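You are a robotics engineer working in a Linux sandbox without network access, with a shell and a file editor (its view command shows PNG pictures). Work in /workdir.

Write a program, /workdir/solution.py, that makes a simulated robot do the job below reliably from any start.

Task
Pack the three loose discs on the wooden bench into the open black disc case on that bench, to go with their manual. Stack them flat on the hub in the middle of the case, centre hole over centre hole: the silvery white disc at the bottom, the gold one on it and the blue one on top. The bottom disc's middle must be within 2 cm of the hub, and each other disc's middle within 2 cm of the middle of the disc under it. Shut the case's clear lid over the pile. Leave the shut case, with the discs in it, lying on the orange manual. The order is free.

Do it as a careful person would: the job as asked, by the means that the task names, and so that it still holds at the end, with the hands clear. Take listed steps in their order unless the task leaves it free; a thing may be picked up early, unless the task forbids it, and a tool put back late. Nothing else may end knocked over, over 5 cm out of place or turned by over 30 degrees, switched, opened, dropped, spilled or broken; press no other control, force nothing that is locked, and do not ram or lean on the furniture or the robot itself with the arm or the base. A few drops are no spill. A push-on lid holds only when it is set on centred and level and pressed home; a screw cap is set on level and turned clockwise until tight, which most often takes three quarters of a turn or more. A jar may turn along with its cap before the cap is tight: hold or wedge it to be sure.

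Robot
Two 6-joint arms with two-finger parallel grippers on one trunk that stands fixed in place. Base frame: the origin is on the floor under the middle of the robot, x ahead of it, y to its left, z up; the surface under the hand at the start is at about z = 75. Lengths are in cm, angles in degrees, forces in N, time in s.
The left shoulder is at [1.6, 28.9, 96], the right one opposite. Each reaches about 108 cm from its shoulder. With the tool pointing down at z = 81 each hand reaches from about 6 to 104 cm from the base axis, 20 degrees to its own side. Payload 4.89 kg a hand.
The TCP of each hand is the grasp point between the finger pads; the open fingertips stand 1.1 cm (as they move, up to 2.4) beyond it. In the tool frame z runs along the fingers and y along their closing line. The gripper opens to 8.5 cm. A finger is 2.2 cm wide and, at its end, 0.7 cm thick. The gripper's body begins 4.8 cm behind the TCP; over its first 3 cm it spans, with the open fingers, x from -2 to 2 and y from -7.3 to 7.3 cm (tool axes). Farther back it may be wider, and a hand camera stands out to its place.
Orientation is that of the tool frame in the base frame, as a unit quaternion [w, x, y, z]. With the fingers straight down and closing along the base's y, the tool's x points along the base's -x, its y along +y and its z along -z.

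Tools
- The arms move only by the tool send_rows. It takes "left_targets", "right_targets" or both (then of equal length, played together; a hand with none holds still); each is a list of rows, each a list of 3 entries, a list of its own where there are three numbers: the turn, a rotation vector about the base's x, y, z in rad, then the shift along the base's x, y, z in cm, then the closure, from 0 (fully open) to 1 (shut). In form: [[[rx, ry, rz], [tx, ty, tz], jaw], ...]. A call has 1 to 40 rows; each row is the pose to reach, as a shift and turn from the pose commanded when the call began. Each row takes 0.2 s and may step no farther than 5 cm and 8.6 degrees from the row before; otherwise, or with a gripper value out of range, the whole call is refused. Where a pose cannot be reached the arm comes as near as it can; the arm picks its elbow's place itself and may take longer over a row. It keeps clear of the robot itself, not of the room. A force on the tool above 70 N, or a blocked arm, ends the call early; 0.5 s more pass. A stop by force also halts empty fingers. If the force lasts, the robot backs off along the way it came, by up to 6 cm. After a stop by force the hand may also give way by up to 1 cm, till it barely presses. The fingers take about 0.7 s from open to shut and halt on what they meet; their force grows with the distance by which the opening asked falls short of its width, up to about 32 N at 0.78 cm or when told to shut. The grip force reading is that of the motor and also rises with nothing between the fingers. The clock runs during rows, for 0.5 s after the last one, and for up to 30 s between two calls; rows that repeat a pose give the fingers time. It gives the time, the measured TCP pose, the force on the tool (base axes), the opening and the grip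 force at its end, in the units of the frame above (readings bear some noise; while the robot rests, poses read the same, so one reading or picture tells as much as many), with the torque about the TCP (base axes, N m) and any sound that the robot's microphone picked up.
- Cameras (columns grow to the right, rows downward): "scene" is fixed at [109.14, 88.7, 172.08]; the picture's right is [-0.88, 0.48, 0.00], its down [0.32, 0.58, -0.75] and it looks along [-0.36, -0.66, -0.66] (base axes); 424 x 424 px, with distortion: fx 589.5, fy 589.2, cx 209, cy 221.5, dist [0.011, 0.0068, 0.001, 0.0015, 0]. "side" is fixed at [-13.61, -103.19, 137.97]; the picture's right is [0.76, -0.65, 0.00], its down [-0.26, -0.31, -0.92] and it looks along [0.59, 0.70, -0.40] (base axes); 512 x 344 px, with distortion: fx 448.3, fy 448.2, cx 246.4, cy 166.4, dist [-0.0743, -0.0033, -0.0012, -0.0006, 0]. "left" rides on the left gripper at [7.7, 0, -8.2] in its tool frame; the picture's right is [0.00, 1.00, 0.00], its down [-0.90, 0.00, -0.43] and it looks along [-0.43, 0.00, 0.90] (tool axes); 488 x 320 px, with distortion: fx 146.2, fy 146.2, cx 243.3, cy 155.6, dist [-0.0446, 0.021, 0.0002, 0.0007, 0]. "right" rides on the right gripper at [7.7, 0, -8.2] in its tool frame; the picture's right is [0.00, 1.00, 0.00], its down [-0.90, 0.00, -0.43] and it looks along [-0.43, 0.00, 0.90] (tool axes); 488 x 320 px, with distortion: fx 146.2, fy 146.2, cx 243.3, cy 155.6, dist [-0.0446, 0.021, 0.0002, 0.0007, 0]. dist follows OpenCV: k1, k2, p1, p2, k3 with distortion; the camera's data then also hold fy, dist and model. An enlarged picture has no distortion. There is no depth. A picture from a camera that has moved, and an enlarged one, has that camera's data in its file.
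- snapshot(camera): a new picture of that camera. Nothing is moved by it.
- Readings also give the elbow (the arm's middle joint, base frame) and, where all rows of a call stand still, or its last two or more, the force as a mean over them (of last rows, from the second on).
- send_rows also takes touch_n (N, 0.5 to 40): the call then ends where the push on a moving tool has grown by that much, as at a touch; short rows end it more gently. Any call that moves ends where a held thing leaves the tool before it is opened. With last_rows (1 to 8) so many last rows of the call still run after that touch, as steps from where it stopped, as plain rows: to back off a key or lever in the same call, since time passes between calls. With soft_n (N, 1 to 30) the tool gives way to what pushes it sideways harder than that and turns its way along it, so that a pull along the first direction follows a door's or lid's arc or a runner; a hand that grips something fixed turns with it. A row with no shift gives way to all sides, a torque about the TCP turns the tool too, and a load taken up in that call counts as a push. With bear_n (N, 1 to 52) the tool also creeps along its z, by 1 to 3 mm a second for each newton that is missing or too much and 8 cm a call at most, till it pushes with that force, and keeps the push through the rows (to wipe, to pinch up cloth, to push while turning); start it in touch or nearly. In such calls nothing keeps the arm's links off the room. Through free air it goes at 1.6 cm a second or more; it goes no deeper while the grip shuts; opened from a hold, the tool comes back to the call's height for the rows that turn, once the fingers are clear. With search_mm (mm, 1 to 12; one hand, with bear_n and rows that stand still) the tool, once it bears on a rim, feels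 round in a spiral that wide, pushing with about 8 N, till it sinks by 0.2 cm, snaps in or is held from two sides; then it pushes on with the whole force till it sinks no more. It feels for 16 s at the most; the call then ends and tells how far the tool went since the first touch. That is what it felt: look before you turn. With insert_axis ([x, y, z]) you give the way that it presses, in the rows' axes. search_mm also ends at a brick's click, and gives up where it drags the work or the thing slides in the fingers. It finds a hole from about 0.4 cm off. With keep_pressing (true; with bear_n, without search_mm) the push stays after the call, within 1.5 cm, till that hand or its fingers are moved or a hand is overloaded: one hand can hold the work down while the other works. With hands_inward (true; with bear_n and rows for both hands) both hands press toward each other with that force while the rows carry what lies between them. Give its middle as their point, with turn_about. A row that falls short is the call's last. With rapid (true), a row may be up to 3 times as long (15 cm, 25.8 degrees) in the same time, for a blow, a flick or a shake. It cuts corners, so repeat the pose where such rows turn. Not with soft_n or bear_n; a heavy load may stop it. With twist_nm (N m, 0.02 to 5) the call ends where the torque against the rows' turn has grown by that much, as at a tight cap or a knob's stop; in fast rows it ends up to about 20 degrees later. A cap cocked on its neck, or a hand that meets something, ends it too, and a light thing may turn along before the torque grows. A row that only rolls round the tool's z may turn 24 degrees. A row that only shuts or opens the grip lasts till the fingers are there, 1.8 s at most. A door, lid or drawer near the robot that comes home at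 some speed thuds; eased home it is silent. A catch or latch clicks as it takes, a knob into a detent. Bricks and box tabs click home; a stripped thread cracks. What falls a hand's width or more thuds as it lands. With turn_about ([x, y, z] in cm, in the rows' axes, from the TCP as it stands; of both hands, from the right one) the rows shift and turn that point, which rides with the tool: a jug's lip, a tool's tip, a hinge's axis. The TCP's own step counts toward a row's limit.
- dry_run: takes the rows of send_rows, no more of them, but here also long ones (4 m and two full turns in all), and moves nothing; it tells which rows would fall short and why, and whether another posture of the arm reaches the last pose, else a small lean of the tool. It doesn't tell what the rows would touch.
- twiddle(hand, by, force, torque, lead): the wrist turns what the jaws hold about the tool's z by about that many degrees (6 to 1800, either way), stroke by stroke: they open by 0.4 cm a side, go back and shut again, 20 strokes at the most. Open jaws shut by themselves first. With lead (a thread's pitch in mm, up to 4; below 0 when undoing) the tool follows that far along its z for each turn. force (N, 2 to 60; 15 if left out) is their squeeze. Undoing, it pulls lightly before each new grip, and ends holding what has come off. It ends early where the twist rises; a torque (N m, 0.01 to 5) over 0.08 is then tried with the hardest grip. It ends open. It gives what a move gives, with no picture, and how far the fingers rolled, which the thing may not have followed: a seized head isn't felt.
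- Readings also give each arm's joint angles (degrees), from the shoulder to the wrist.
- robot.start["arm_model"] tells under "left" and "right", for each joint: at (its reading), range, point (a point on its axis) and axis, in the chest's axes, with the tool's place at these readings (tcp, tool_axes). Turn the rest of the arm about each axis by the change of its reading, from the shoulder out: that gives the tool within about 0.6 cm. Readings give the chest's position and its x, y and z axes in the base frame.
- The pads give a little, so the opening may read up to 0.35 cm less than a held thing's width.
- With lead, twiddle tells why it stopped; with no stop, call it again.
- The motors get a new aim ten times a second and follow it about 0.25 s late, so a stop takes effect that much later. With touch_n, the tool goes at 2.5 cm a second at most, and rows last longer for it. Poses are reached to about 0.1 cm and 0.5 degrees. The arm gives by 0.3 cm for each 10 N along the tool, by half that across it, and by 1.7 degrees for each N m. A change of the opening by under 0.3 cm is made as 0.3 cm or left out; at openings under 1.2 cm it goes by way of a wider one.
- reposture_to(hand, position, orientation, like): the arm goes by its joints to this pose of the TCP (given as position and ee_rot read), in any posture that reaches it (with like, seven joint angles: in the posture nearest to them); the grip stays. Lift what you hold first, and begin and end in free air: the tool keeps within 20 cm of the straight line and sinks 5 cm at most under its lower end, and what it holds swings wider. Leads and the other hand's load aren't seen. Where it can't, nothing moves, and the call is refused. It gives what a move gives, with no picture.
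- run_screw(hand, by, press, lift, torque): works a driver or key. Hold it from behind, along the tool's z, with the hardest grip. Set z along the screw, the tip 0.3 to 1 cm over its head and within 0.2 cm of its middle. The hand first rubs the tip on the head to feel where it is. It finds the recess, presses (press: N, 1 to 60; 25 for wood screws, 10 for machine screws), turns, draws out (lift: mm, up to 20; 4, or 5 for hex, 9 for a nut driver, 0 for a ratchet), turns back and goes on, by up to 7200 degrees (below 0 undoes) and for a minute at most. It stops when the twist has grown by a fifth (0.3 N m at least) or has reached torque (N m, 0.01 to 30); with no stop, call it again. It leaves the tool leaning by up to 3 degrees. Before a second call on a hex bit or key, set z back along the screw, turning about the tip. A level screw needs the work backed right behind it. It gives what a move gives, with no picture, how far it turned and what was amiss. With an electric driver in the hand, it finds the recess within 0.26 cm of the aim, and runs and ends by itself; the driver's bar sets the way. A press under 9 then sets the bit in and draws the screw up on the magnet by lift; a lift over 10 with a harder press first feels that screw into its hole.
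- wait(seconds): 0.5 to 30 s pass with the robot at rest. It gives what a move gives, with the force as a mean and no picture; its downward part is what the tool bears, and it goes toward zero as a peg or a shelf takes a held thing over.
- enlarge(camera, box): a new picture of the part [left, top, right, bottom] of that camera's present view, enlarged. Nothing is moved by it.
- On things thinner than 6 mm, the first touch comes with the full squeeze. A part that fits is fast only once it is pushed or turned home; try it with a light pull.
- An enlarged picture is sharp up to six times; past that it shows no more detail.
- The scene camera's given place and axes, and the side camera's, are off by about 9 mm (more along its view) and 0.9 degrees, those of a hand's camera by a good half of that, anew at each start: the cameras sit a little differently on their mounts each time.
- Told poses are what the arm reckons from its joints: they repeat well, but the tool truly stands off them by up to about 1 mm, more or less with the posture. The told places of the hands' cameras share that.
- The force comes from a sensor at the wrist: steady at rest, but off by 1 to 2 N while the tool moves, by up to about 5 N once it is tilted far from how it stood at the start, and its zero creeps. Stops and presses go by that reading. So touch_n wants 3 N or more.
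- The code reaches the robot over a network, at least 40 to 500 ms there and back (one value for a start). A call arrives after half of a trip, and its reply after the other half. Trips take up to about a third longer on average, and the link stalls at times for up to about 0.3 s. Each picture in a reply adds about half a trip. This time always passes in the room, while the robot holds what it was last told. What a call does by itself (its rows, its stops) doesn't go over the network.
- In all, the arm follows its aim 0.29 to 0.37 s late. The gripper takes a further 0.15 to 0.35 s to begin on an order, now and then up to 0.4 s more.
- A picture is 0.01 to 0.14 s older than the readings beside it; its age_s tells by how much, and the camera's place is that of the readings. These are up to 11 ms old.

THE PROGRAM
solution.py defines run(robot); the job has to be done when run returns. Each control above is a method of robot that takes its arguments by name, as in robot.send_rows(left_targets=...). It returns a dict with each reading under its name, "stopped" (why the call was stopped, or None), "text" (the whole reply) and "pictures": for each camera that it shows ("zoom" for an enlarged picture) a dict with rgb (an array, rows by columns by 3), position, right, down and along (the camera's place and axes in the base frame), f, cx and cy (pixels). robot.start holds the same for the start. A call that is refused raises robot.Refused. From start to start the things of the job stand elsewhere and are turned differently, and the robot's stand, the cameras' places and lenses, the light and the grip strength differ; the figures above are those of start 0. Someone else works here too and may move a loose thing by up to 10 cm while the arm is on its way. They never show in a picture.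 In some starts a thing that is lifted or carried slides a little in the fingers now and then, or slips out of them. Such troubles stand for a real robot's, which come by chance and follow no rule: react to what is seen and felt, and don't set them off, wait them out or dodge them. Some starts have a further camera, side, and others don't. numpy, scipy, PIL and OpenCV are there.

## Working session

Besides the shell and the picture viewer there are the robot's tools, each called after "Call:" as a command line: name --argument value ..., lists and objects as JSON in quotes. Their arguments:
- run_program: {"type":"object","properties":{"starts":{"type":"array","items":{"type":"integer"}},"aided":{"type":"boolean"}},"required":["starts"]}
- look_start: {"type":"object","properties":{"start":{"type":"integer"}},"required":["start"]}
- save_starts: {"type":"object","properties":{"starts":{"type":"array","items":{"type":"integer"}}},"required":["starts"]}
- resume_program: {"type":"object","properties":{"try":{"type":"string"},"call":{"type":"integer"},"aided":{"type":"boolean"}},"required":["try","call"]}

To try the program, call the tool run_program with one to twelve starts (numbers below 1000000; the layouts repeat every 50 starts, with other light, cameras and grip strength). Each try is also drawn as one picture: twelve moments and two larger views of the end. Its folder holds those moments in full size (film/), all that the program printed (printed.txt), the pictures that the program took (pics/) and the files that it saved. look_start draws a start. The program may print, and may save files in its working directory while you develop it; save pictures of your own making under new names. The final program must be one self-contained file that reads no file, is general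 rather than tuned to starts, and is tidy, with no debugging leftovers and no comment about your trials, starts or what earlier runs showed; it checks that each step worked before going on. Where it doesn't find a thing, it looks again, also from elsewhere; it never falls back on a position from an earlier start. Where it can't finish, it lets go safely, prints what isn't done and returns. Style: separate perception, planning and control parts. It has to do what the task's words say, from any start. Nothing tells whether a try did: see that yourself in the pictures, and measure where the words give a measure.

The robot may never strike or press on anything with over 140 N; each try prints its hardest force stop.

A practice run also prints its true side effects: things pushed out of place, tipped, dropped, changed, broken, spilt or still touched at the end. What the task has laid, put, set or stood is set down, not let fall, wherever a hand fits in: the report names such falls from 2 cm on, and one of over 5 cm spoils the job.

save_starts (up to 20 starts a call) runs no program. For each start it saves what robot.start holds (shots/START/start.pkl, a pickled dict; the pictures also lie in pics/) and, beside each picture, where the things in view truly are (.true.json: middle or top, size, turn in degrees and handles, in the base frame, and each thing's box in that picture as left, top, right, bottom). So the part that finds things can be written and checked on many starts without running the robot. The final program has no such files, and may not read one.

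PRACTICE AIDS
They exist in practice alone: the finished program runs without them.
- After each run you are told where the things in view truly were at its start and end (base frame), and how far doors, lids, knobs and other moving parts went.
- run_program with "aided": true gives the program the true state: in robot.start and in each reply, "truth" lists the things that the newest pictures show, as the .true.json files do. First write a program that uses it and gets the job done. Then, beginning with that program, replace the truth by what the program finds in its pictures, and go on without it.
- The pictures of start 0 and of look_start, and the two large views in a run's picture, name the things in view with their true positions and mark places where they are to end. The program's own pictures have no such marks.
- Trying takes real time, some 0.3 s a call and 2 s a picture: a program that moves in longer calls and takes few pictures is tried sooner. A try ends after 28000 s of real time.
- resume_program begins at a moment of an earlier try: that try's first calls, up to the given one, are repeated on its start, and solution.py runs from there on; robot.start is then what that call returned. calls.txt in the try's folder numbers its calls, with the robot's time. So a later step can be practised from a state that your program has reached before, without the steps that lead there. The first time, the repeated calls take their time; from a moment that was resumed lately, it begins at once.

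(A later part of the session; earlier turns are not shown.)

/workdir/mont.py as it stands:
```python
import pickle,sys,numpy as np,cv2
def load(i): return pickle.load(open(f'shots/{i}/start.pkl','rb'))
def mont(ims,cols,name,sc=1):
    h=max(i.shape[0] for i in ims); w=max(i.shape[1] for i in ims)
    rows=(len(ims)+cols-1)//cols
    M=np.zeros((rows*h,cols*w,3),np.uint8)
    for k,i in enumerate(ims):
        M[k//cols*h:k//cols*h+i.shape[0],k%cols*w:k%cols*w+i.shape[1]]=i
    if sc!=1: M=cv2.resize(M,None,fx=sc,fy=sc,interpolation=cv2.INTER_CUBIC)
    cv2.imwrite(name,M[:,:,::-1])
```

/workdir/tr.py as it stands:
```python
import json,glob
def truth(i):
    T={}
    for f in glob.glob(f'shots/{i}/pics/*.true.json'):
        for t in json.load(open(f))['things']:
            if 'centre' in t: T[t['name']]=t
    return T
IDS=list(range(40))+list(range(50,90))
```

View /workdir/v/a.png

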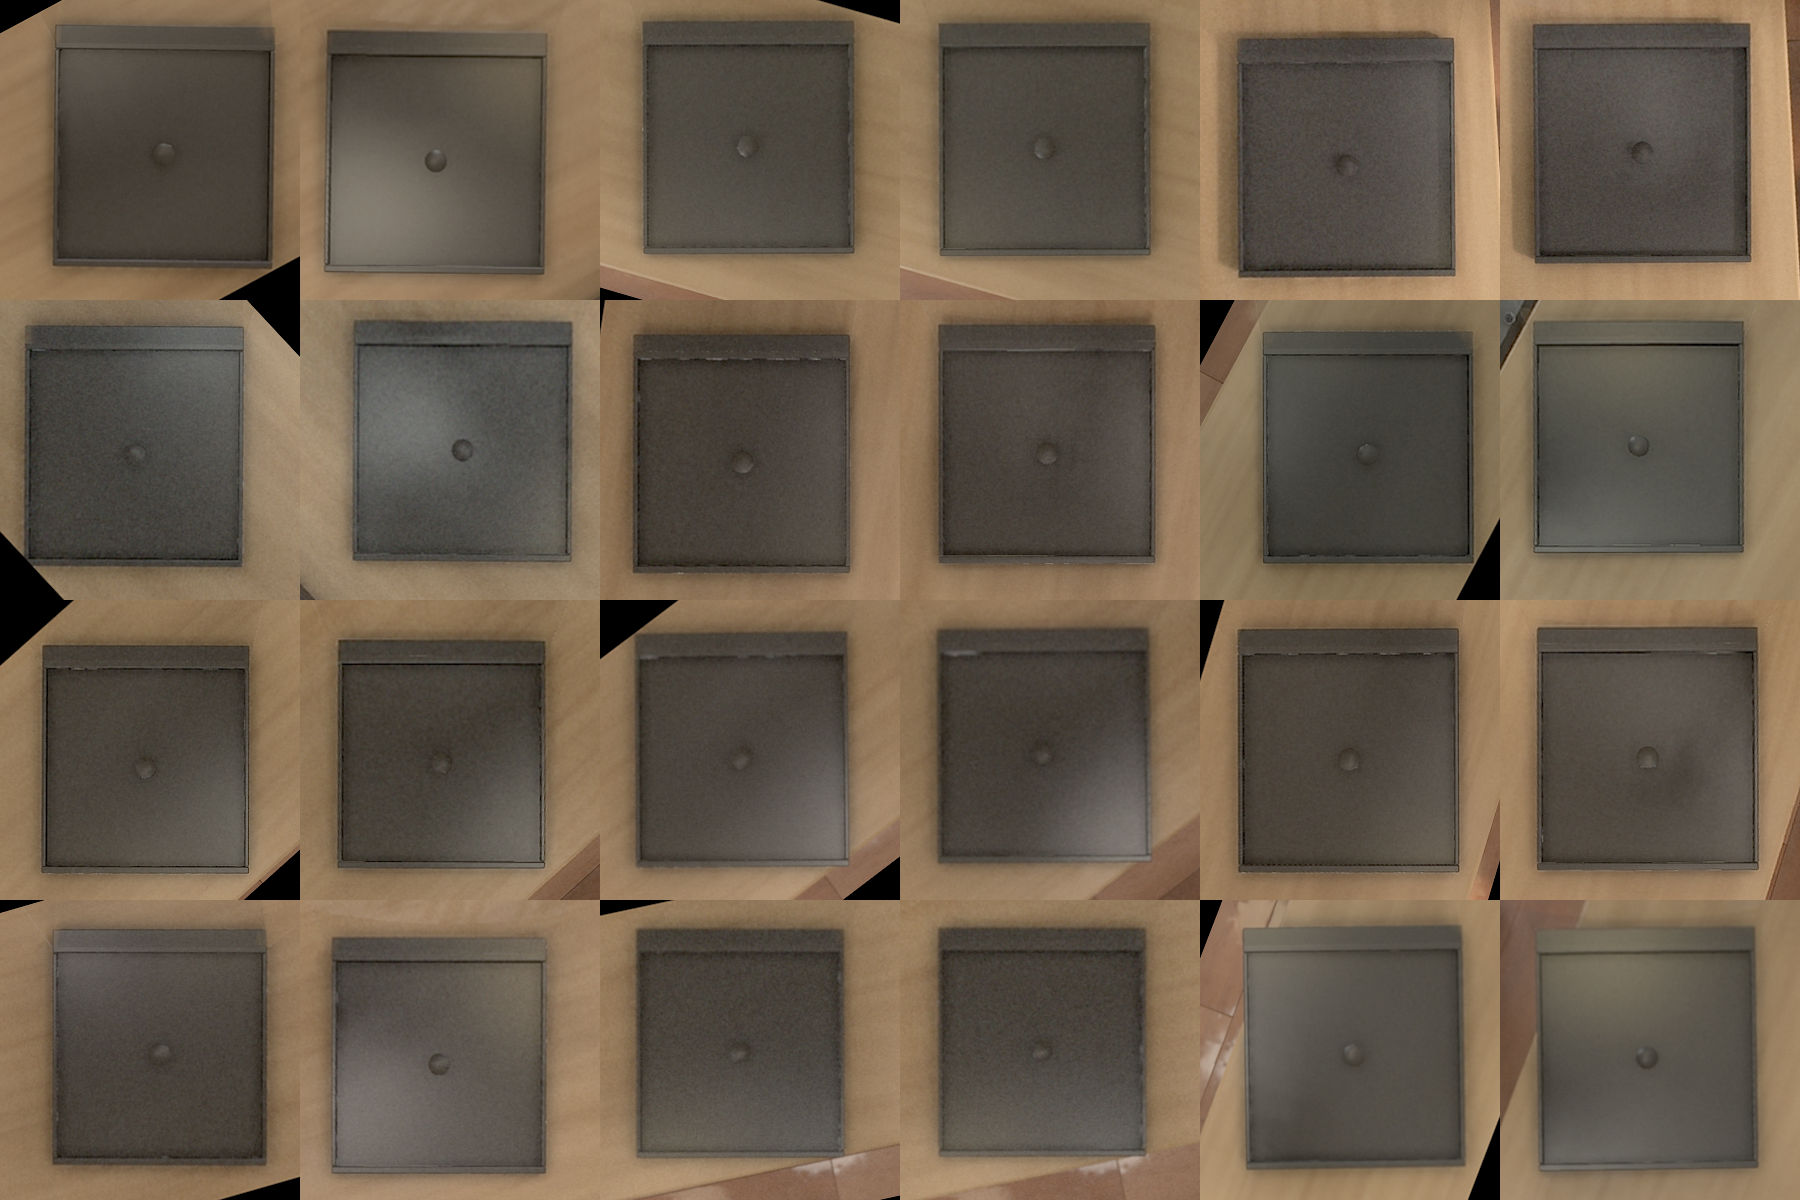

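```bash
mkdir -p /workdir/src && cd /workdir/src && cat > a_head.py <<'E'
"""Pack three discs into their case, shut it and leave it on the manual.

Discs and case are too flat to be gripped where they lie.  A hand that points
down presses on each and slides it a little over the bench's edge; the right
hand, held level, then pinches it by its faces and carries it along the edge.

Lengths are in cm, angles in degrees and forces in N, all in the base frame.
"""
from dataclasses import dataclass, replace

import cv2
import numpy as np
from scipy.ndimage import gaussian_filter1d, map_coordinates, maximum_filter
from scipy.optimize import least_squares
from scipy.spatial.transform import Rotation

# ------------------------------------------------------------ the things

BENCH_Z = 75.0                 # nominal; refined by touch
BENCH_DEPTH = 25.5             # the free strip between the edge and the gear
DISCS = ("silver", "gold", "blue")      # from the bottom of the pile up
DISC_RADIUS = 6.0
DISC_THICKNESS = 0.12
CASE_HALF = (7.1, 6.45)        # from the hinge to the free side, and across
CASE_HEIGHT = 0.8
SHUT_HEIGHT = 1.05
TRAY_HEIGHT = 0.4
HUB_AHEAD = 0.5                # from the case's middle, towards the free side
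SPINE_WIDTH = 1.45
PIVOT_BEHIND, PIVOT_HEIGHT = 6.0, 0.9
LID_LENGTH = 13.3
MANUAL_HALF = (6.3, 6.4)
MANUAL_HEIGHT = 1.6


def heading(angle):
    """The unit vector in the bench's plane at that angle from x."""
    return np.array([np.cos(np.radians(angle)), np.sin(np.radians(angle))])


def wrapped(angle, period=360.0):
    return (angle + period / 2) % period - period / 2


def distance(a, b):
    return float(np.linalg.norm(np.subtract(a, b)))


def at_height(points, z):
    points = np.asarray(points, float)
    heights = np.broadcast_to(z, points.shape[:-1])
    return np.concatenate([points, heights[..., None]], axis=-1)


@dataclass(frozen=True)
class Shape:
    """An outline on the bench: a rectangle, or a circle if it has a radius."""
    centre: np.ndarray
    yaw: float = 0.0
    half: tuple = (0.0, 0.0)
    radius: float = 0.0

    def axes(self):
        return np.array([heading(self.yaw), heading(self.yaw + 90)])

    def point(self, ahead, left=0.0):
        return self.centre + np.array([ahead, left]) @ self.axes()

    def moved(self, centre, yaw=None):
        return replace(self, centre=np.array(centre, float),
                       yaw=self.yaw if yaw is None else yaw)

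    def outline(self, count=96):
        """Points round the outline, and their outward normals."""
        if self.radius:
            normals = heading(np.arange(count) * 360.0 / count).T
            return self.centre + self.radius * normals, normals
        sides = np.array([[1.0, 0], [0, 1], [-1, 0], [0, -1]])
        normals = np.repeat(sides, count // 4, axis=0)
        spread = np.tile(np.linspace(-0.95, 0.95, count // 4), 4)[:, None]
        local = (normals + spread * np.abs(normals[:, ::-1])) * self.half
        return self.centre + local @ self.axes(), normals @ self.axes()

    def gap(self, points):
        """How far the points lie outside the outline (below 0: inside)."""
        beyond = np.abs((points - self.centre) @ self.axes().T) - self.half
        outside = np.linalg.norm(np.maximum(beyond, 0), axis=-1)
        return outside + np.minimum(beyond.max(axis=-1), 0) - self.radius


def disc_at(centre):
    return Shape(np.array(centre, float), radius=DISC_RADIUS)


def hub_of(case):
    """A case's yaw points from its hinge to its free side."""
    return case.point(HUB_AHEAD)


E
cat > b_perc.py <<'E'
# ------------------------------------------------------------ perception
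#
# Everything is measured on the plane that a thing lies in, from the hand
# cameras.  A tint is (log green, log red/green, log green/blue); those of the
# things are taken against the bench's wood, which cancels light and colour cast.

WOOD_TINT, WOOD_SPREAD = np.array([4.8, 0.27, 0.41]), np.array([0.5, 0.08, 0.1])
DISC_TINTS = {"silver": (0.43, -0.21, -0.31),
              "gold": (0.35, -0.09, 0.22),
              "blue": (0.24, -0.43, -0.52)}
DISC_SPREAD = np.array([0.5, 0.08, 0.14])
CASE_TINT, CASE_SPREAD = np.array([-0.75, -0.19, -0.28]), np.array([0.45, 0.09, 0.11])
MANUAL_TINT, MANUAL_SPREAD = np.array([-0.15, 0.43, 0.36]), np.array([0.4, 0.11, 0.25])
CELL = 0.25                    # grid of the plans in which things are sought
FINGERS_FROM = 0.11            # the fingers hide rays that slope down more


def tint(rgb):
    red, green, blue = np.moveaxis(np.log(rgb + 8.0), -1, 0)
    return np.stack([green, red - green, green - blue], axis=-1)


def likeness(tints, wanted, spread):
    return np.exp(-0.5 * (((tints - wanted) / spread) ** 2).sum(axis=-1))


class View:
    """A hand camera's picture, with the error of its mount taken out."""

    def __init__(self, picture, mount):
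        self.lens = picture
        self.rgb = np.asarray(picture["rgb"], np.float32)
        told = np.column_stack([picture[axis] for axis in ("right", "down", "along")])
        self.position = np.asarray(picture["position"]) + told @ mount[:3]
        self.axes = told @ Rotation.from_rotvec(mount[3:]).as_matrix()
        self.wood = None

    def project(self, points):
        """Columns and rows of the points, and whether they are in clear view."""
        local = (points - self.position) @ self.axes
        depth = np.maximum(local[..., 2], 1e-3)
        x, y = local[..., 0] / depth, local[..., 1] / depth
        clear = (y < FINGERS_FROM) & (np.hypot(x, y) < 2.2)
        k1, k2, p1, p2, k3 = self.lens.get("dist", np.zeros(5))
        r2 = x * x + y * y
        bulge = 1 + r2 * (k1 + r2 * (k2 + r2 * k3))
        x, y = (x * bulge + 2 * p1 * x * y + p2 * (r2 + 2 * x * x),
                y * bulge + p1 * (r2 + 2 * y * y) + 2 * p2 * x * y)
        column = self.lens["f"] * x + self.lens["cx"]
        row = self.lens.get("fy", self.lens["f"]) * y + self.lens["cy"]
        rows, columns = self.rgb.shape[:2]
        clear &= (column >= 1) & (column <= columns - 2) & (row >= 1) & (row <= rows - 2)
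        return column, row, clear

    def sample(self, points):
        """The colours at the points, and whether they are in clear view."""
        column, row, clear = self.project(points)
        where = [np.where(clear, row, 0), np.where(clear, column, 0)]
        channels = [map_coordinates(self.rgb[..., k], where, order=1) for k in range(3)]
        return np.stack(channels, axis=-1), clear

    def plan(self, x_from, x_to, z, half_width=48.0):
        """The plane at height z as seen from above: places, tints, visibility."""
        ys = self.position[1] + np.arange(-half_width, half_width, CELL)
        places = np.stack(np.meshgrid(np.arange(x_from, x_to, CELL), ys, indexing="ij"), axis=-1)
        rgb, clear = self.sample(at_height(places, z))
        return places, tint(rgb), clear

    def pixel_size(self, point):
        return distance(point, self.position) / self.lens["f"]

    def box_round(self, centre, z, half):
        """The part of the picture that holds a level circle about the centre."""
        rim = centre + half * heading(np.arange(0, 360, 15)).T
        column, row, _ = self.project(at_height(rim, z))
        rows, columns = self.rgb.shape[:2]
        return [int(np.clip(column.min(), 0, columns - 21)), int(np.clip(row.min(), 0, rows - 21)),
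                int(np.clip(column.max(), 20, columns - 1)), int(np.clip(row.max(), 20, rows - 1))]


def wood_tint(tints):
    """The commonest tint near that of wood."""
    wood, spread = WOOD_TINT, WOOD_SPREAD
    for _ in range(5):
        weights = likeness(tints, wood, spread) + 1e-9
        wood, spread = weights @ tints / weights.sum(), WOOD_SPREAD * 0.7
    return wood


def trace_outline(view, points, normals, span, measure):
    """Along each normal, where within the span the measure rises most steeply.

    Gives those offsets, and the steepness (0 where the view is not clear)."""
    pitch = 0.04
    offsets = np.arange(-span - 0.5, span + 0.5, pitch)
    rgb, clear = view.sample(points[:, None] + offsets[:, None] * at_height(normals, 0)[:, None])
    blur = max(0.06, 0.6 * view.pixel_size(points.mean(axis=0)))
    slope = gaussian_filter1d(measure(rgb), blur / pitch, axis=1, order=1, mode="nearest") / pitch
    best = np.argmax(np.where(np.abs(offsets) <= span, slope, -np.inf), axis=1)
    before, peak, after = (slope[np.arange(len(best)), best + k] for k in (-1, 0, 1))
    shift = np.clip(0.5 * (after - before) / np.maximum(2 * peak - before - after, 1e-9), -1, 1)
    return offsets[best] + pitch * shift, np.where(clear.all(axis=1), np.maximum(peak, 0), 0)


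def unlike_inside(rgb):
    return np.sqrt(np.linalg.norm(rgb - np.median(rgb[:, :8], axis=1)[:, None], axis=-1) + 40)


def warmth(rgb):
    return np.maximum((rgb[..., 0] - rgb[..., 2]) / (rgb[..., 0] + rgb[..., 2] + 16), 0.03)


def unlike_orange(rgb):
    return (rgb[..., 1] - rgb[..., 0]) / (rgb[..., 0] + rgb[..., 1] + 16)


@dataclass
class Fit:
    shape: Shape
    support: float             # the share of the outline that was seen in place
    growth: float              # by how much it stands outside its known size
    points: np.ndarray


def fit_outline(view, shape, bottom, top, measure, span=0.8):
    """Draws a flat thing's outline onto its silhouette in the view."""
    growth = 0.0
    for span, tolerance in ((span, 0.3), (0.45, 0.15), (0.3, 0.1)):
        points, normals = shape.outline()
        points = points + growth * normals
        faces_camera = ((view.position[:2] - points) * normals).sum(axis=1) > 0
        points = at_height(points, np.where(faces_camera, bottom, top))
        offsets, steepness = trace_outline(view, points, normals, span, measure)
        sharp = steepness > 0.15 * np.percentile(steepness, 80)
        arms = points[:, :2] - shape.centre
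        turning = arms[:, 0] * normals[:, 1] - arms[:, 1] * normals[:, 0]
        effects = np.column_stack([normals, turning, np.ones(len(points))])
        step = np.zeros(4)
        for scale in np.geomspace(span, tolerance, 8):
            weights = sharp / (1 + ((offsets - effects @ step) / scale) ** 2) ** 2
            weighted = effects.T * weights
            step = np.linalg.solve(weighted @ effects + 0.05 * np.eye(4), weighted @ offsets)
        shape = shape.moved(shape.centre + step[:2], shape.yaw + np.degrees(step[2]))
        growth += step[3]
    slack = max(0.1, 0.7 * view.pixel_size(points.mean(axis=0)))
    inliers = sharp & (np.abs(offsets - effects @ step) < slack)
    seen = points + offsets[:, None] * at_height(normals, 0)
    return Fit(shape, float(inliers.mean()), growth, seen[inliers])


def find_edge(view, bench_z):
    """The x of the bench's front edge, or None."""
    places, tints, clear = view.plan(35.0, 90.0, bench_z)
    xs = places[:, 0, 0]
    if clear[xs > 50].mean() < 0.2:
        return None
    wood = wood_tint(tints[clear & (places[..., 0] > 50)])
    woody = likeness(tints, wood, (0.4, 0.05, 0.08)) * clear
    share = woody.sum(axis=1) / np.maximum(clear.sum(axis=1), 1)
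    band = int(3.0 / CELL)
    rises = [share[k:k + band].mean() - share[k - band:k].mean()
             if clear[k - band:k + band].mean(axis=1).min() > 0.2 and xs[k] < 75 else 0.0
             for k in range(band, len(xs) - band)]
    if max(rises) < 0.15:
        return None
    rough = xs[band + int(np.argmax(rises))]
    ys = view.position[1] + np.linspace(-25, 25, 101)
    points = at_height(np.column_stack([np.full_like(ys, rough), ys]), bench_z)
    outward = np.tile([-1.0, 0.0], (len(ys), 1))
    offsets, steepness = trace_outline(view, points, outward, 1.0, unlike_inside)
    return rough - float(np.median(offsets[steepness > 0])) if (steepness > 0).sum() > 20 else rough


def bench_plan(view, edge, z):
    """The plan of the free strip, its tints taken against the wood."""
    places, tints, clear = view.plan(edge - 12, edge + BENCH_DEPTH + 4, z)
    if view.wood is None:
        on_bench = clear & (places[..., 0] > edge + 1) & (places[..., 0] < edge + BENCH_DEPTH)
        view.wood = wood_tint(tints[on_bench]) if on_bench.any() else WOOD_TINT
    return places, tints - view.wood, clear


def kernel_places(half):
    steps = np.arange(-half, half + CELL / 2, CELL)
    return np.stack(np.meshgrid(steps, steps, indexing="ij"), axis=-1)


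def correlate(image, kernel):
    return cv2.filter2D(image.astype(np.float32), -1, kernel.astype(np.float32),
                        borderType=cv2.BORDER_CONSTANT)


def disc_colour(view, disc, z):
    """Which disc lies uppermost within this outline, and on what share of it."""
    directions = heading(np.arange(0, 360, 10)).T
    label = disc.centre + np.concatenate([radius * directions for radius in (3, 4.2, 5.3)])
    rgb, clear = view.sample(at_height(label, z))
    tints = tint(rgb) - view.wood
    likes = np.array([likeness(tints, DISC_TINTS[name], DISC_SPREAD) for name in DISCS])
    wooden = likeness(tints, 0.0, (0.6, 0.08, 0.14))
    counted = clear & (likes.max(axis=0) > np.maximum(0.02, wooden))
    votes = np.bincount(likes.argmax(axis=0)[counted], minlength=len(DISCS))
    return DISCS[votes.argmax()], votes.max() / len(label)


def find_discs(view, edge, z):
    """The discs that show with their faces at about height z, by name."""
    places, tints, clear = bench_plan(view, edge, z)
    smooth = cv2.GaussianBlur((tints * (1, 2, 2)).astype(np.float32), (0, 0), 1.0)
    along_x, along_y = np.gradient(smooth, axis=(0, 1))
    xx, yy, xy = ((a * b).sum(axis=-1) for a, b in
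                  ((along_x, along_x), (along_y, along_y), (along_x, along_y)))
    weight = cv2.erode(clear.astype(np.uint8), np.ones((5, 5))) / (xx + yy + 0.025 ** 2)
    offsets = kernel_places(DISC_RADIUS + 1)
    ring = np.exp(-0.5 * ((np.linalg.norm(offsets, axis=-1) - DISC_RADIUS) / 0.2) ** 2)
    ring /= ring.sum()
    twice = 2 * np.arctan2(offsets[..., 1], offsets[..., 0])
    roundness = (correlate((xx - yy) * weight, ring * np.cos(twice))
                 + correlate(2 * xy * weight, ring * np.sin(twice)))
    peaks = (roundness == maximum_filter(roundness, 5)) & (roundness > 0.25)
    peaks &= places[..., 0] < edge + BENCH_DEPTH - 2
    found, merit = {}, {}
    for centre in places[peaks][np.argsort(-roundness[peaks])][:8]:
        fit = fit_outline(view, disc_at(centre), z, z, unlike_inside)
        name, share = disc_colour(view, fit.shape, z)
        plausible = fit.support > 0.5 and share > 0.5 and abs(fit.growth) < 0.6
        if plausible and fit.support + share > merit.get(name, 0):
            found[name], merit[name] = fit, fit.support + share
    return found


def match_rectangle(places, inside, outside, half, yaws, hollow=0.0):
    """The rectangle that best holds `inside` and has `outside` round it."""
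    offsets = kernel_places(np.hypot(*half) + 2)
    best, best_score = None, -np.inf
    for yaw in yaws:
        shape = Shape(np.zeros(2), yaw, half)
        gap = shape.gap(offsets)
        within = (gap < 0) & (np.linalg.norm(offsets, axis=-1) >= hollow)
        around = (gap > 0.3) & (gap < 1.8)
        scores = np.minimum(correlate(inside, within / within.sum()), 0.6)
        scores += correlate(inside, 0.5 * within / within.sum() - around / around.sum())
        scores += 0.3 * correlate(outside, around / around.sum())
        index = np.unravel_index(scores.argmax(), scores.shape)
        if scores[index] > best_score:
            best, best_score = shape.moved(places[index]), scores[index]
    return best, best_score


def fit_case(view, case, base_z, shut=False):
    top = base_z + (SHUT_HEIGHT if shut else CASE_HEIGHT)
    return fit_outline(view, case, base_z, top, warmth, span=1.0)


def find_case(view, edge, base_z, shut=False):
    """The case's outline, or None; which short side has the hinge is left open."""
    places, tints, clear = bench_plan(view, edge, base_z + TRAY_HEIGHT)
    dark = likeness(tints, CASE_TINT, CASE_SPREAD) * clear
    dark *= places[..., 0] < edge + BENCH_DEPTH + 1
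    warm = clear & (tints[..., 1] + tints[..., 2] > -0.15)
    rough, score = match_rectangle(places, dark, warm, CASE_HALF, range(0, 180, 6), hollow=5.5)
    if score < 0.3:
        return None
    fits = [fit_case(view, rough.moved(rough.centre, rough.yaw + turn), base_z, shut)
            for turn in (0, 90)]
    fit = max(fits, key=lambda fit: fit.support)
    return fit if fit.support > 0.5 and abs(fit.growth) < 0.6 else None


def hinge_evidence(view, case, base_z):
    """Above 0 if the spine lies at the back of this outline, below 0 if at its front.

    The spine's inner side shows as a line across the tray, and the hub stands
    off the middle, away from the spine."""
    def brightness(ahead, left, z):
        local = np.stack(np.broadcast_arrays(ahead, left), axis=-1)
        rgb, _ = view.sample(at_height(case.centre + local @ case.axes(), base_z + z))
        return np.log(rgb.mean(axis=-1) + 8)

    def spine(sign):
        ahead = sign * (SPINE_WIDTH - CASE_HALF[0] + np.arange(-0.35, 0.5, 0.04))
        strip = brightness(ahead[:, None], np.linspace(-5.5, 5.5, 110)[None], CASE_HEIGHT)
        return np.abs(np.diff(strip.mean(axis=1))).max()

    def hub(sign):
        angles = heading(np.arange(0, 360, 10))
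        inner, outer = (brightness(sign * HUB_AHEAD + radius * angles[0], radius * angles[1], 0.5)
                        for radius in (0.45, 0.8))
        return np.abs(inner - outer).mean()

    return float(np.log(spine(1) / spine(-1)) + np.log(hub(1) / hub(-1)))


def find_manual(view, edge, bench_z):
    top = bench_z + MANUAL_HEIGHT
    places, tints, clear = bench_plan(view, edge, top)
    orange = likeness(tints, MANUAL_TINT, MANUAL_SPREAD) * clear
    orange *= places[..., 0] > edge - 4
    wooden = likeness(tints, 0.0, (0.6, 0.08, 0.14)) * clear
    rough, score = match_rectangle(places, orange, wooden, MANUAL_HALF, range(-45, 45, 5))
    if score < 0.5:
        return None
    fit = fit_outline(view, rough, top, top, unlike_orange)
    return fit if fit.support > 0.4 and abs(fit.growth) < 0.8 else None


def estimate_mount(sightings):
    """A camera's mount error (shift, turn), from discs seen in several views.

    Each sighting is (view, fit), made with the camera as told."""
    centres, groups = [], []
    for view, fit in sightings:
        near = [k for k, centre in enumerate(centres) if distance(centre, fit.shape.centre) < 2.5]
        if not near:
            centres.append(fit.shape.centre)
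        groups.append(near[0] if near else len(centres) - 1)

    def misfit(unknowns):
        shift, turn = unknowns[:3], Rotation.from_rotvec(unknowns[3:6]).as_matrix()
        errors = [0.2 * shift / 0.4, 0.2 * unknowns[3:6] / np.radians(0.4)]
        for (view, fit), group in zip(sightings, groups):
            origin = view.position + view.axes @ shift
            rays = (fit.points - view.position) @ view.axes @ turn.T @ view.axes.T
            hits = origin + rays * ((fit.points[:, 2] - origin[2]) / rays[:, 2])[:, None]
            centre = unknowns[6 + 2 * group:8 + 2 * group]
            errors.append(np.linalg.norm(hits[:, :2] - centre, axis=1) - DISC_RADIUS)
        return np.concatenate(errors)

    first_guess = np.concatenate([np.zeros(6), *centres])
    return least_squares(misfit, first_guess, loss="soft_l1", f_scale=0.1, x_scale="jac").x[:6]


E
cat > ../tp.py <<'E'
import pickle,sys,time,numpy as np
exec(open('/workdir/src/a_head.py').read()+open('/workdir/src/b_perc.py').read())
np.set_printoptions(precision=2,suppress=True,linewidth=200)
N={'silver':'blank silver disc','gold':'blank gold disc','blue':'library disc'}
E
cd .. && cat > t1.py <<'E'
exec(open('tp.py').read())
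for i in range(1,13):
    L=pickle.load(open(f'runs/011_start{i}/log.pkl','rb')); T=L[-1][3]; E=T['manual']['centre'][0]-4.3
    if i==1: print([ (t,c['along']) for t,h,c,_ in L if t.startswith('casea')])
    mounts={}
    out=f'{i} '
    for hand in('left','right'):
        S=[]; t0=time.time()
        for tag,h,c,_ in L:
            if h==hand and tag in('cal','survey'):
                v=View(c,np.zeros(6)); S+=[(v,f) for f in find_discs(v,E,75.12).values()]
        t1=time.time(); m=mounts[hand]=estimate_mount(S); t2=time.time()
        err=[];gr=[];su=[];err0=[]
        for tag,h,c,_ in L:
            if h==hand and tag[-1]!='z':
                v=View(c,m)
                for n,f in find_discs(v,E,75.12).items(): err.append(distance(f.shape.centre,T[N[n]]['centre'][:2])); gr.append(f.growth); su.append(f.support)
        v=[View(c,m) for tag,h,c,_ in L if h==hand and tag=='survey'][0]
        out+=f'| {hand} n{len(S)} {m[:3]} {np.degrees(m[3:])} err {np.median(err):.2f} {max(err):.2f} gr {np.abs(gr).max():.2f} su {min(su):.2f} E {find_edge(v,75)-E:.2f}'
    print(out,'%.1f %.1f'%(t1-t0,t2-t1))
    pickle.dump(mounts,open(f'runs/011_start{i}/mounts.pkl','wb'))
E
python3 t1.py
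```

```text
[('casea', array([-0.38,  0.21, -0.9 ])), ('caseaz', array([-0.38,  0.21, -0.9 ]))]
1 | left n10 [ 0.11  0.32 -0.14] [-0.18  0.33 -0.03] err 0.09 0.20 gr 0.05 su 0.52 E 0.27| right n7 [-0.7  -0.05  0.47] [ 0.1  -0.12 -0.47] err 0.15 0.18 gr 0.03 su 0.74 E 0.42 0.6 0.0
2 | left n10 [-0.35  0.25 -0.53] [-0.3   0.63 -0.89] err 0.08 0.10 gr 0.03 su 0.52 E 0.25| right n7 [-0.35 -0.43 -0.91] [-0.02 -0.35  0.34] err 0.15 0.22 gr 0.04 su 0.61 E 0.32 0.4 0.0
3 | left n9 [-0.73  0.22  0.64] [ 0.27 -0.03 -0.04] err 0.08 0.14 gr 0.03 su 0.68 E 0.25| right n8 [-0.33 -0.11  0.02] [ 0.27 -0.36  0.28] err 0.11 0.16 gr 0.03 su 0.55 E 0.20 0.5 0.0
4 | left n10 [-0.5  -0.12 -0.45] [ 0.12  0.67 -0.39] err 0.11 0.15 gr 0.04 su 0.65 E 0.30| right n9 [ 0.77 -0.48  0.07] [0.01 0.1  0.1 ] err 0.07 0.09 gr 0.04 su 0.53 E 0.38 0.6 0.1
5 | left n10 [-0.23  0.73 -0.34] [-0.13 -0.3  -0.11] err 0.06 0.11 gr 0.04 su 0.55 E 0.27| right n7 [ 0.02 -0.35 -0.1 ] [ 0.12 -0.24 -0.19] err 0.14 0.31 gr 0.04 su 0.69 E 0.31 0.5 0.0
6 | left n8 [-0.23  0.58 -0.21] [-0.11 -0.35  0.01] err 0.10 0.13 gr 0.03 su 0.97 E 0.28| right n8 [-0.8  -0.48 -1.08] [ 0.08  0.33 -0.32] err 0.06 0.15 gr 0.05 su 0.57 E 0.33 0.6 0.2
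7 | left n8 [ 0.1  -0.44  0.13] [-0.13 -0.09  0.12] err 0.08 32.23 gr 0.37 su 0.53 E 0.27| right n5 [-0.26  0.47 -1.08] [-0.14 -0.38 -0.12] err 0.10 0.15 gr 0.06 su 0.58 E 0.30 0.5 0.0
8 | left n9 [ 0.13  0.72 -0.3 ] [-0.29 -0.18 -0.54] err 0.13 0.16 gr 0.05 su 0.51 E 0.42| right n6 [-0.31 -0.44 -0.53] [-0.66  0.12  0.06] err 0.20 0.35 gr 0.04 su 0.56 E 0.51 0.4 0.0
9 | left n9 [-0.06  0.17 -0.44] [-0.18  0.15  1.15] err 0.11 0.24 gr 0.05 su 0.58 E 0.36| right n7 [-0.13 -0.4   0.55] [-0.48  0.12  0.15] err 0.12 0.25 gr 0.02 su 0.67 E 0.39 0.4 0.0
10 | left n8 [0.09 0.3  0.44] [ 0.15  0.24 -0.3 ] err 0.07 0.17 gr 0.03 su 1.00 E 0.40| right n5 [-0.35  0.24 -0.14] [-0.03 -0.49  0.04] err 0.13 0.26 gr 0.04 su 0.73 E 0.51 0.4 0.0
11 | left n8 [0.44 0.5  0.3 ] [ 0.03 -0.03 -0.87] err 0.10 0.19 gr 0.04 su 0.79 E 0.40| right n7 [-0.    0.12 -1.18] [ 0.47 -0.43 -0.58] err 0.23 0.35 gr 0.03 su 0.54 E 0.42 0.4 0.0
12 | left n8 [ 0.06 -0.21 -0.26] [-0.34 -0.09  1.3 ] err 0.08 0.20 gr 0.06 su 0.56 E 0.25| right n6 [-0.17 -0.01  0.4 ] [ 0.22 -0.19  0.41] err 0.12 0.31 gr 0.02 su 0.57 E 0.35 0.4 0.0
```

```bash
cd /workdir && cat > t2.py <<'E'
exec(open('tp.py').read())
for i in range(1,13):
    L=pickle.load(open(f'runs/011_start{i}/log.pkl','rb')); T=L[-1][3]; E=T['manual']['centre'][0]-4.0
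    M=pickle.load(open(f'runs/011_start{i}/mounts.pkl','rb')); tc=T['silver disc case']
    out=f'{i} '; prev=None
    for tag,h,c,_ in L:
        v=View(c,M[h])
        if tag[-1]!='z':
            for n,f in find_discs(v,E,75.12).items():
                if distance(f.shape.centre,T[N[n]]['centre'][:2])>1: out+=f'[FP {tag} {h} {n} {f.shape.centre} {f.support:.2f} {f.growth:.2f} {disc_colour(v,f.shape,75.1)}]'
        if h=='right' and (tag.startswith('case') or tag=='survey'):
            t0=time.time(); f=find_case(v,E,75.) if tag[-1]!='z' else fit_case(v,prev.shape,75.); t1=time.time()-t0; prev=f
            if f is None: out+=f'| {tag} NONE'; continue
            s=f.shape; dy=wrapped(s.yaw-tc['yaw'],180); s2=s.moved(s.centre,tc['yaw']+dy)
            out+=f'| {distance(s.centre,tc["centre"][:2]):.2f} {dy:.1f} s{f.support:.2f} g{f.growth:.2f} h{hinge_evidence(v,s2,75.):.1f}'
        if h=='right' and tag in('survey','manual'):
            f=find_manual(v,E,75.)
            out+='| M NONE' if f is None else f'| M {f.shape.centre-T["manual"]["centre"][:2]} {f.shape.yaw:.1f} s{f.support:.2f} g{f.growth:.2f}'
    print(out)
E
python3 t2.py
```

```text
1 | 0.10 -0.4 s0.99 g-0.47 h3.7| M [0.01 0.26] -1.1 s0.89 g0.26| 0.17 -0.4 s0.78 g-0.27 h2.8| 0.10 -0.2 s0.94 g-0.07 h4.6| 0.25 -0.1 s0.82 g-0.27 h4.3| 0.11 -0.3 s0.77 g-0.06 h5.3| 0.22 -0.3 s0.91 g-0.26 h3.5| 0.04 -0.2 s0.99 g-0.05 h4.6| M [ 0.09 -0.07] -0.0 s0.76 g0.13
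2 | 0.25 -0.0 s0.98 g-0.42 h3.1| M [-0.12  0.08] -0.3 s0.83 g0.24| 0.25 -0.2 s0.93 g-0.27 h3.2| 0.13 -0.1 s0.92 g-0.06 h5.1| 0.29 -0.1 s0.95 g-0.26 h2.0| 0.12 -0.2 s0.88 g-0.07 h5.3| 0.23 -0.2 s0.95 g-0.26 h3.3| 0.13 -0.2 s0.90 g-0.07 h5.4| M [-0.06 -0.01] 0.2 s0.69 g0.06
3 | 0.25 -0.2 s0.98 g-0.44 h1.7| M [-0.13  0.05] 0.0 s0.85 g0.30| 0.18 -0.2 s0.92 g-0.31 h1.9| 0.09 -0.1 s0.99 g-0.09 h2.1| 0.06 -0.0 s0.99 g-0.30 h3.2| 0.14 -0.0 s1.00 g-0.08 h3.9| 0.08 -0.1 s0.96 g-0.30 h1.7| 0.11 -0.1 s0.99 g-0.12 h2.8| M [-0.02 -0.12] 0.9 s0.71 g0.17
4 | 0.15 -0.4 s0.96 g-0.48 h2.3| M [-0.14  0.17] -0.5 s0.89 g0.23| 0.15 -0.5 s0.92 g-0.26 h2.3| 0.01 -0.2 s0.93 g-0.07 h3.0| 0.13 -0.5 s0.93 g-0.25 h3.5| 0.12 -0.3 s0.99 g-0.08 h4.8| 0.07 -0.6 s0.91 g-0.23 h3.0| 0.09 -0.4 s0.94 g-0.08 h4.3| M [ 0.   -0.03] -0.2 s0.89 g0.05
5 | 0.06 -0.1 s0.94 g-0.45 h2.1| M [-0.06  0.35] -0.5 s0.82 g0.25| 0.17 -0.0 s0.88 g-0.27 h1.8| 0.15 0.0 s0.94 g-0.08 h3.5| 0.18 0.2 s0.92 g-0.29 h2.3| 0.15 -0.0 s0.85 g-0.07 h3.9| 0.16 0.2 s0.83 g-0.28 h0.4| 0.13 0.1 s0.86 g-0.10 h3.1| M [0.12 0.13] 0.0 s0.72 g0.07
6 | 0.09 0.6 s1.00 g-0.39 h2.5| M [-0.07  0.18] -0.5 s0.81 g0.21| 0.13 0.6 s0.97 g-0.26 h3.1| 0.03 0.6 s0.95 g-0.06 h4.3| 0.13 0.5 s0.91 g-0.25 h5.4| 0.07 0.4 s0.99 g-0.09 h6.6| 0.16 0.4 s0.98 g-0.24 h3.7| 0.08 0.5 s0.95 g-0.10 h5.0| M [-0.01  0.04] -0.0 s0.80 g0.03
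7 | 0.12 -0.1 s0.97 g-0.41 h2.7| M [-0.19  0.3 ] -0.7 s0.91 g0.21[FP cal left silver [49.14 21.96] 0.53 -0.38 ('silver', np.float64(0.5185185185185185))]| 0.20 -0.3 s0.84 g-0.27 h2.6| 0.13 -0.2 s0.91 g-0.09 h4.4| 0.19 -0.4 s0.97 g-0.27 h2.1| 0.10 -0.1 s0.96 g-0.10 h5.1| 0.19 -0.3 s0.89 g-0.27 h3.5| 0.13 -0.1 s0.95 g-0.10 h4.6| M [-0.16  0.16] -0.2 s0.73 g0.01
8 | 0.08 0.8 s0.83 g-0.49 h2.1| M [-0.04  0.26] -0.3 s0.86 g0.18| 0.14 0.5 s0.75 g-0.33 h1.4| 0.15 0.5 s0.91 g-0.08 h4.0| 0.15 0.3 s0.76 g-0.31 h1.4| 0.14 0.5 s0.96 g-0.09 h3.2| 0.15 -0.0 s0.80 g-0.30 h2.2| 0.16 0.5 s0.93 g-0.09 h3.0| M [0.12 0.13] 0.6 s0.81 g0.07
9 | 0.12 0.2 s0.95 g-0.40 h3.3| M [-0.14  0.27] 0.1 s0.83 g0.26| 0.08 -0.0 s0.97 g-0.27 h2.5| 0.06 0.1 s0.92 g-0.08 h3.8| 0.10 -0.2 s0.95 g-0.28 h1.8| 0.11 0.1 s0.98 g-0.08 h4.6| 0.05 -0.2 s0.95 g-0.27 h1.5| 0.06 0.1 s0.86 g-0.10 h3.9| M [-0.21 -0.01] 0.0 s0.68 g0.08
10 | 0.09 -0.1 s0.92 g-0.48 h0.6| M [-0.04  0.15] -0.5 s0.91 g0.24| 0.11 -0.4 s0.88 g-0.31 h2.8| 0.12 -0.3 s0.98 g-0.08 h3.2| 0.25 -0.1 s0.81 g-0.22 h3.9| 0.18 -0.4 s0.98 g-0.07 h5.4| 0.25 -0.3 s0.94 g-0.24 h2.6| 0.06 -0.4 s0.98 g-0.07 h4.1| M [ 0.05 -0.08] -0.1 s0.72 g0.16
11 | 0.15 0.4 s0.78 g-0.53 h1.2| M [-0.17  0.48] -0.6 s0.83 g0.26| 0.20 0.3 s0.76 g-0.35 h1.9| 0.21 0.5 s0.94 g-0.10 h3.4| 0.24 0.8 s0.71 g-0.34 h0.8| 0.20 0.6 s0.89 g-0.10 h3.6| 0.20 0.2 s0.68 g-0.36 h1.9| 0.20 0.6 s0.96 g-0.09 h3.2| M [0.08 0.14] 0.6 s0.71 g0.07
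12 | 0.08 0.6 s0.89 g-0.38 h2.8| M [-0.19  0.24] -0.9 s0.94 g0.22| 0.09 0.7 s0.96 g-0.26 h2.0| 0.10 0.5 s1.00 g-0.07 h3.9| 0.10 1.0 s0.73 g-0.24 h4.2| 0.07 0.4 s0.99 g-0.06 h5.6| 0.12 0.6 s0.85 g-0.25 h2.7| 0.07 0.4 s0.99 g-0.08 h5.1| M [-0.02  0.  ] 0.1 s0.88 g0.07
```

```bash
cd /workdir && python3 - <<'E'
import re
s=open('src/b_perc.py').read()
s=s.replace("peaks &= places[..., 0] < edge + BENCH_DEPTH - 2","peaks &= (places[..., 0] > edge - 2) & (places[..., 0] < edge + BENCH_DEPTH - 2)")
s=s.replace("plausible = fit.support > 0.5 and share > 0.5 and abs(fit.growth) < 0.6","plausible = fit.support > 0.55 and share > 0.55 and abs(fit.growth) < 0.6")
s=s.replace("/ (rgb[..., 0] + rgb[..., 2] + 16), 0.03)","/ (rgb[..., 0] + rgb[..., 2] + 80), 0.03)")
s=s.replace("return fit if fit.support > 0.5 and abs(fit.growth) < 0.6 else None","return fit if fit.support > 0.5 and abs(fit.growth) < 0.9 else None")
open('src/b_perc.py','w').write(s)
E
cat > t3.py <<'E'
exec(open('tp.py').read())
from tr import *
from mont import load
ee=[]
for i in IDS:
    s=load(i); T=truth(i); E=T['manual']['centre'][0]-4.0; out=''
    for h in('left','right'):
        v=View(s['pictures'][h],np.zeros(6)); e=find_edge(v,75.)
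        if e is None or abs(e-E)>1.5: out+=f' {h} edge {e} {E}'
        else: ee.append(e-E)
        D=find_discs(v,E,75.12)
        vis=lambda p,r:v.project(at_height(np.array(p[:2])+r*heading(np.arange(0,360,20)).T,75.))[2].mean()
        for n in N:
            p=T[N[n]]['centre']
            if n in D:
                if distance(D[n].shape.centre,p[:2])>2: out+=f' {h} FP {n} {D[n].shape.centre}'
            elif vis(p,6.8)>0.9 and abs(p[1]-v.position[1])<40: out+=f' {h} miss {n} dy{p[1]-v.position[1]:.0f}'
        f=find_case(v,E,75.); tc=T['silver disc case']
        if f is not None:
            if distance(f.shape.centre,tc['centre'][:2])>2 or abs(wrapped(f.shape.yaw-tc['yaw'],180))>5: out+=f' {h} FPcase {f.shape.centre-tc["centre"][:2]} {wrapped(f.shape.yaw-tc["yaw"],180):.0f} s{f.support:.2f} vis{vis(tc["centre"],8):.1f} dy{tc["centre"][1]-v.position[1]:.0f}'
        elif vis(tc['centre'],8)>0.9 and abs(tc['centre'][1]-v.position[1])<38: out+=f' {h} misscase dy{tc["centre"][1]-v.position[1]:.0f}'
        f=find_manual(v,E,75.); p=T['manual']['centre']
        if f is not None:
            if distance(f.shape.centre,p[:2])>2: out+=f' {h} FPman {f.shape.centre-p[:2]} s{f.support:.2f} dy{p[1]-v.position[1]:.0f}'
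        elif vis(p,8)>0.9 and abs(p[1]-v.position[1])<38: out+=f' {h} missman dy{p[1]-v.position[1]:.0f}'
    if out: print(i,out)
print(np.mean(ee),np.std(ee))
E
python3 t3.py; python3 t2.py | cut -c1-200 | head -4
```

```text
14  right FPman [3.02 0.32] s0.56 dy-4
30  left FPcase [-10.33  -0.31] 83 s0.52 vis0.4 dy-33
51  right FPman [2.87 0.59] s0.57 dy-6
53  left FPcase [-1.59 -1.28] 90 s0.54 vis0.7 dy-33
-0.19025609089666737 0.471495483607424
1 | 0.10 -0.4 s1.00 g-0.36 h3.7| M [0.01 0.26] -1.1 s0.89 g0.26| 0.08 -0.2 s0.88 g-0.18 h2.8| 0.12 -0.3 s0.96 g-0.05 h4.5| 0.21 -0.2 s0.76 g-0.20 h4.2| 0.12 -0.2 s0.86 g-0.05 h5.3| 0.18 -0.3 s0.91 g-0
2 | 0.26 -0.1 s0.98 g-0.33 h3.0| M [-0.12  0.08] -0.3 s0.83 g0.24| 0.22 -0.2 s0.86 g-0.19 h3.2| 0.13 -0.2 s0.97 g-0.02 h5.3| 0.26 -0.1 s0.94 g-0.20 h2.0| 0.11 -0.2 s0.96 g-0.03 h5.0| 0.23 -0.1 s0.91 g
3 | 0.23 -0.3 s0.98 g-0.36 h1.7| M [-0.13  0.05] 0.0 s0.85 g0.30| 0.16 -0.3 s0.94 g-0.24 h1.8| 0.09 -0.1 s1.00 g-0.06 h2.1| 0.07 0.0 s0.99 g-0.25 h3.2| 0.14 -0.0 s0.99 g-0.05 h3.9| 0.09 -0.1 s0.98 g-0
4 | 0.14 -0.3 s0.96 g-0.39 h2.3| M [-0.14  0.17] -0.5 s0.89 g0.23| 0.13 -0.5 s0.92 g-0.19 h2.4| 0.03 -0.3 s0.94 g-0.04 h3.1| 0.11 -0.5 s0.89 g-0.20 h3.5| 0.13 -0.3 s0.97 g-0.05 h4.8| 0.06 -0.4 s0.90 g
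```

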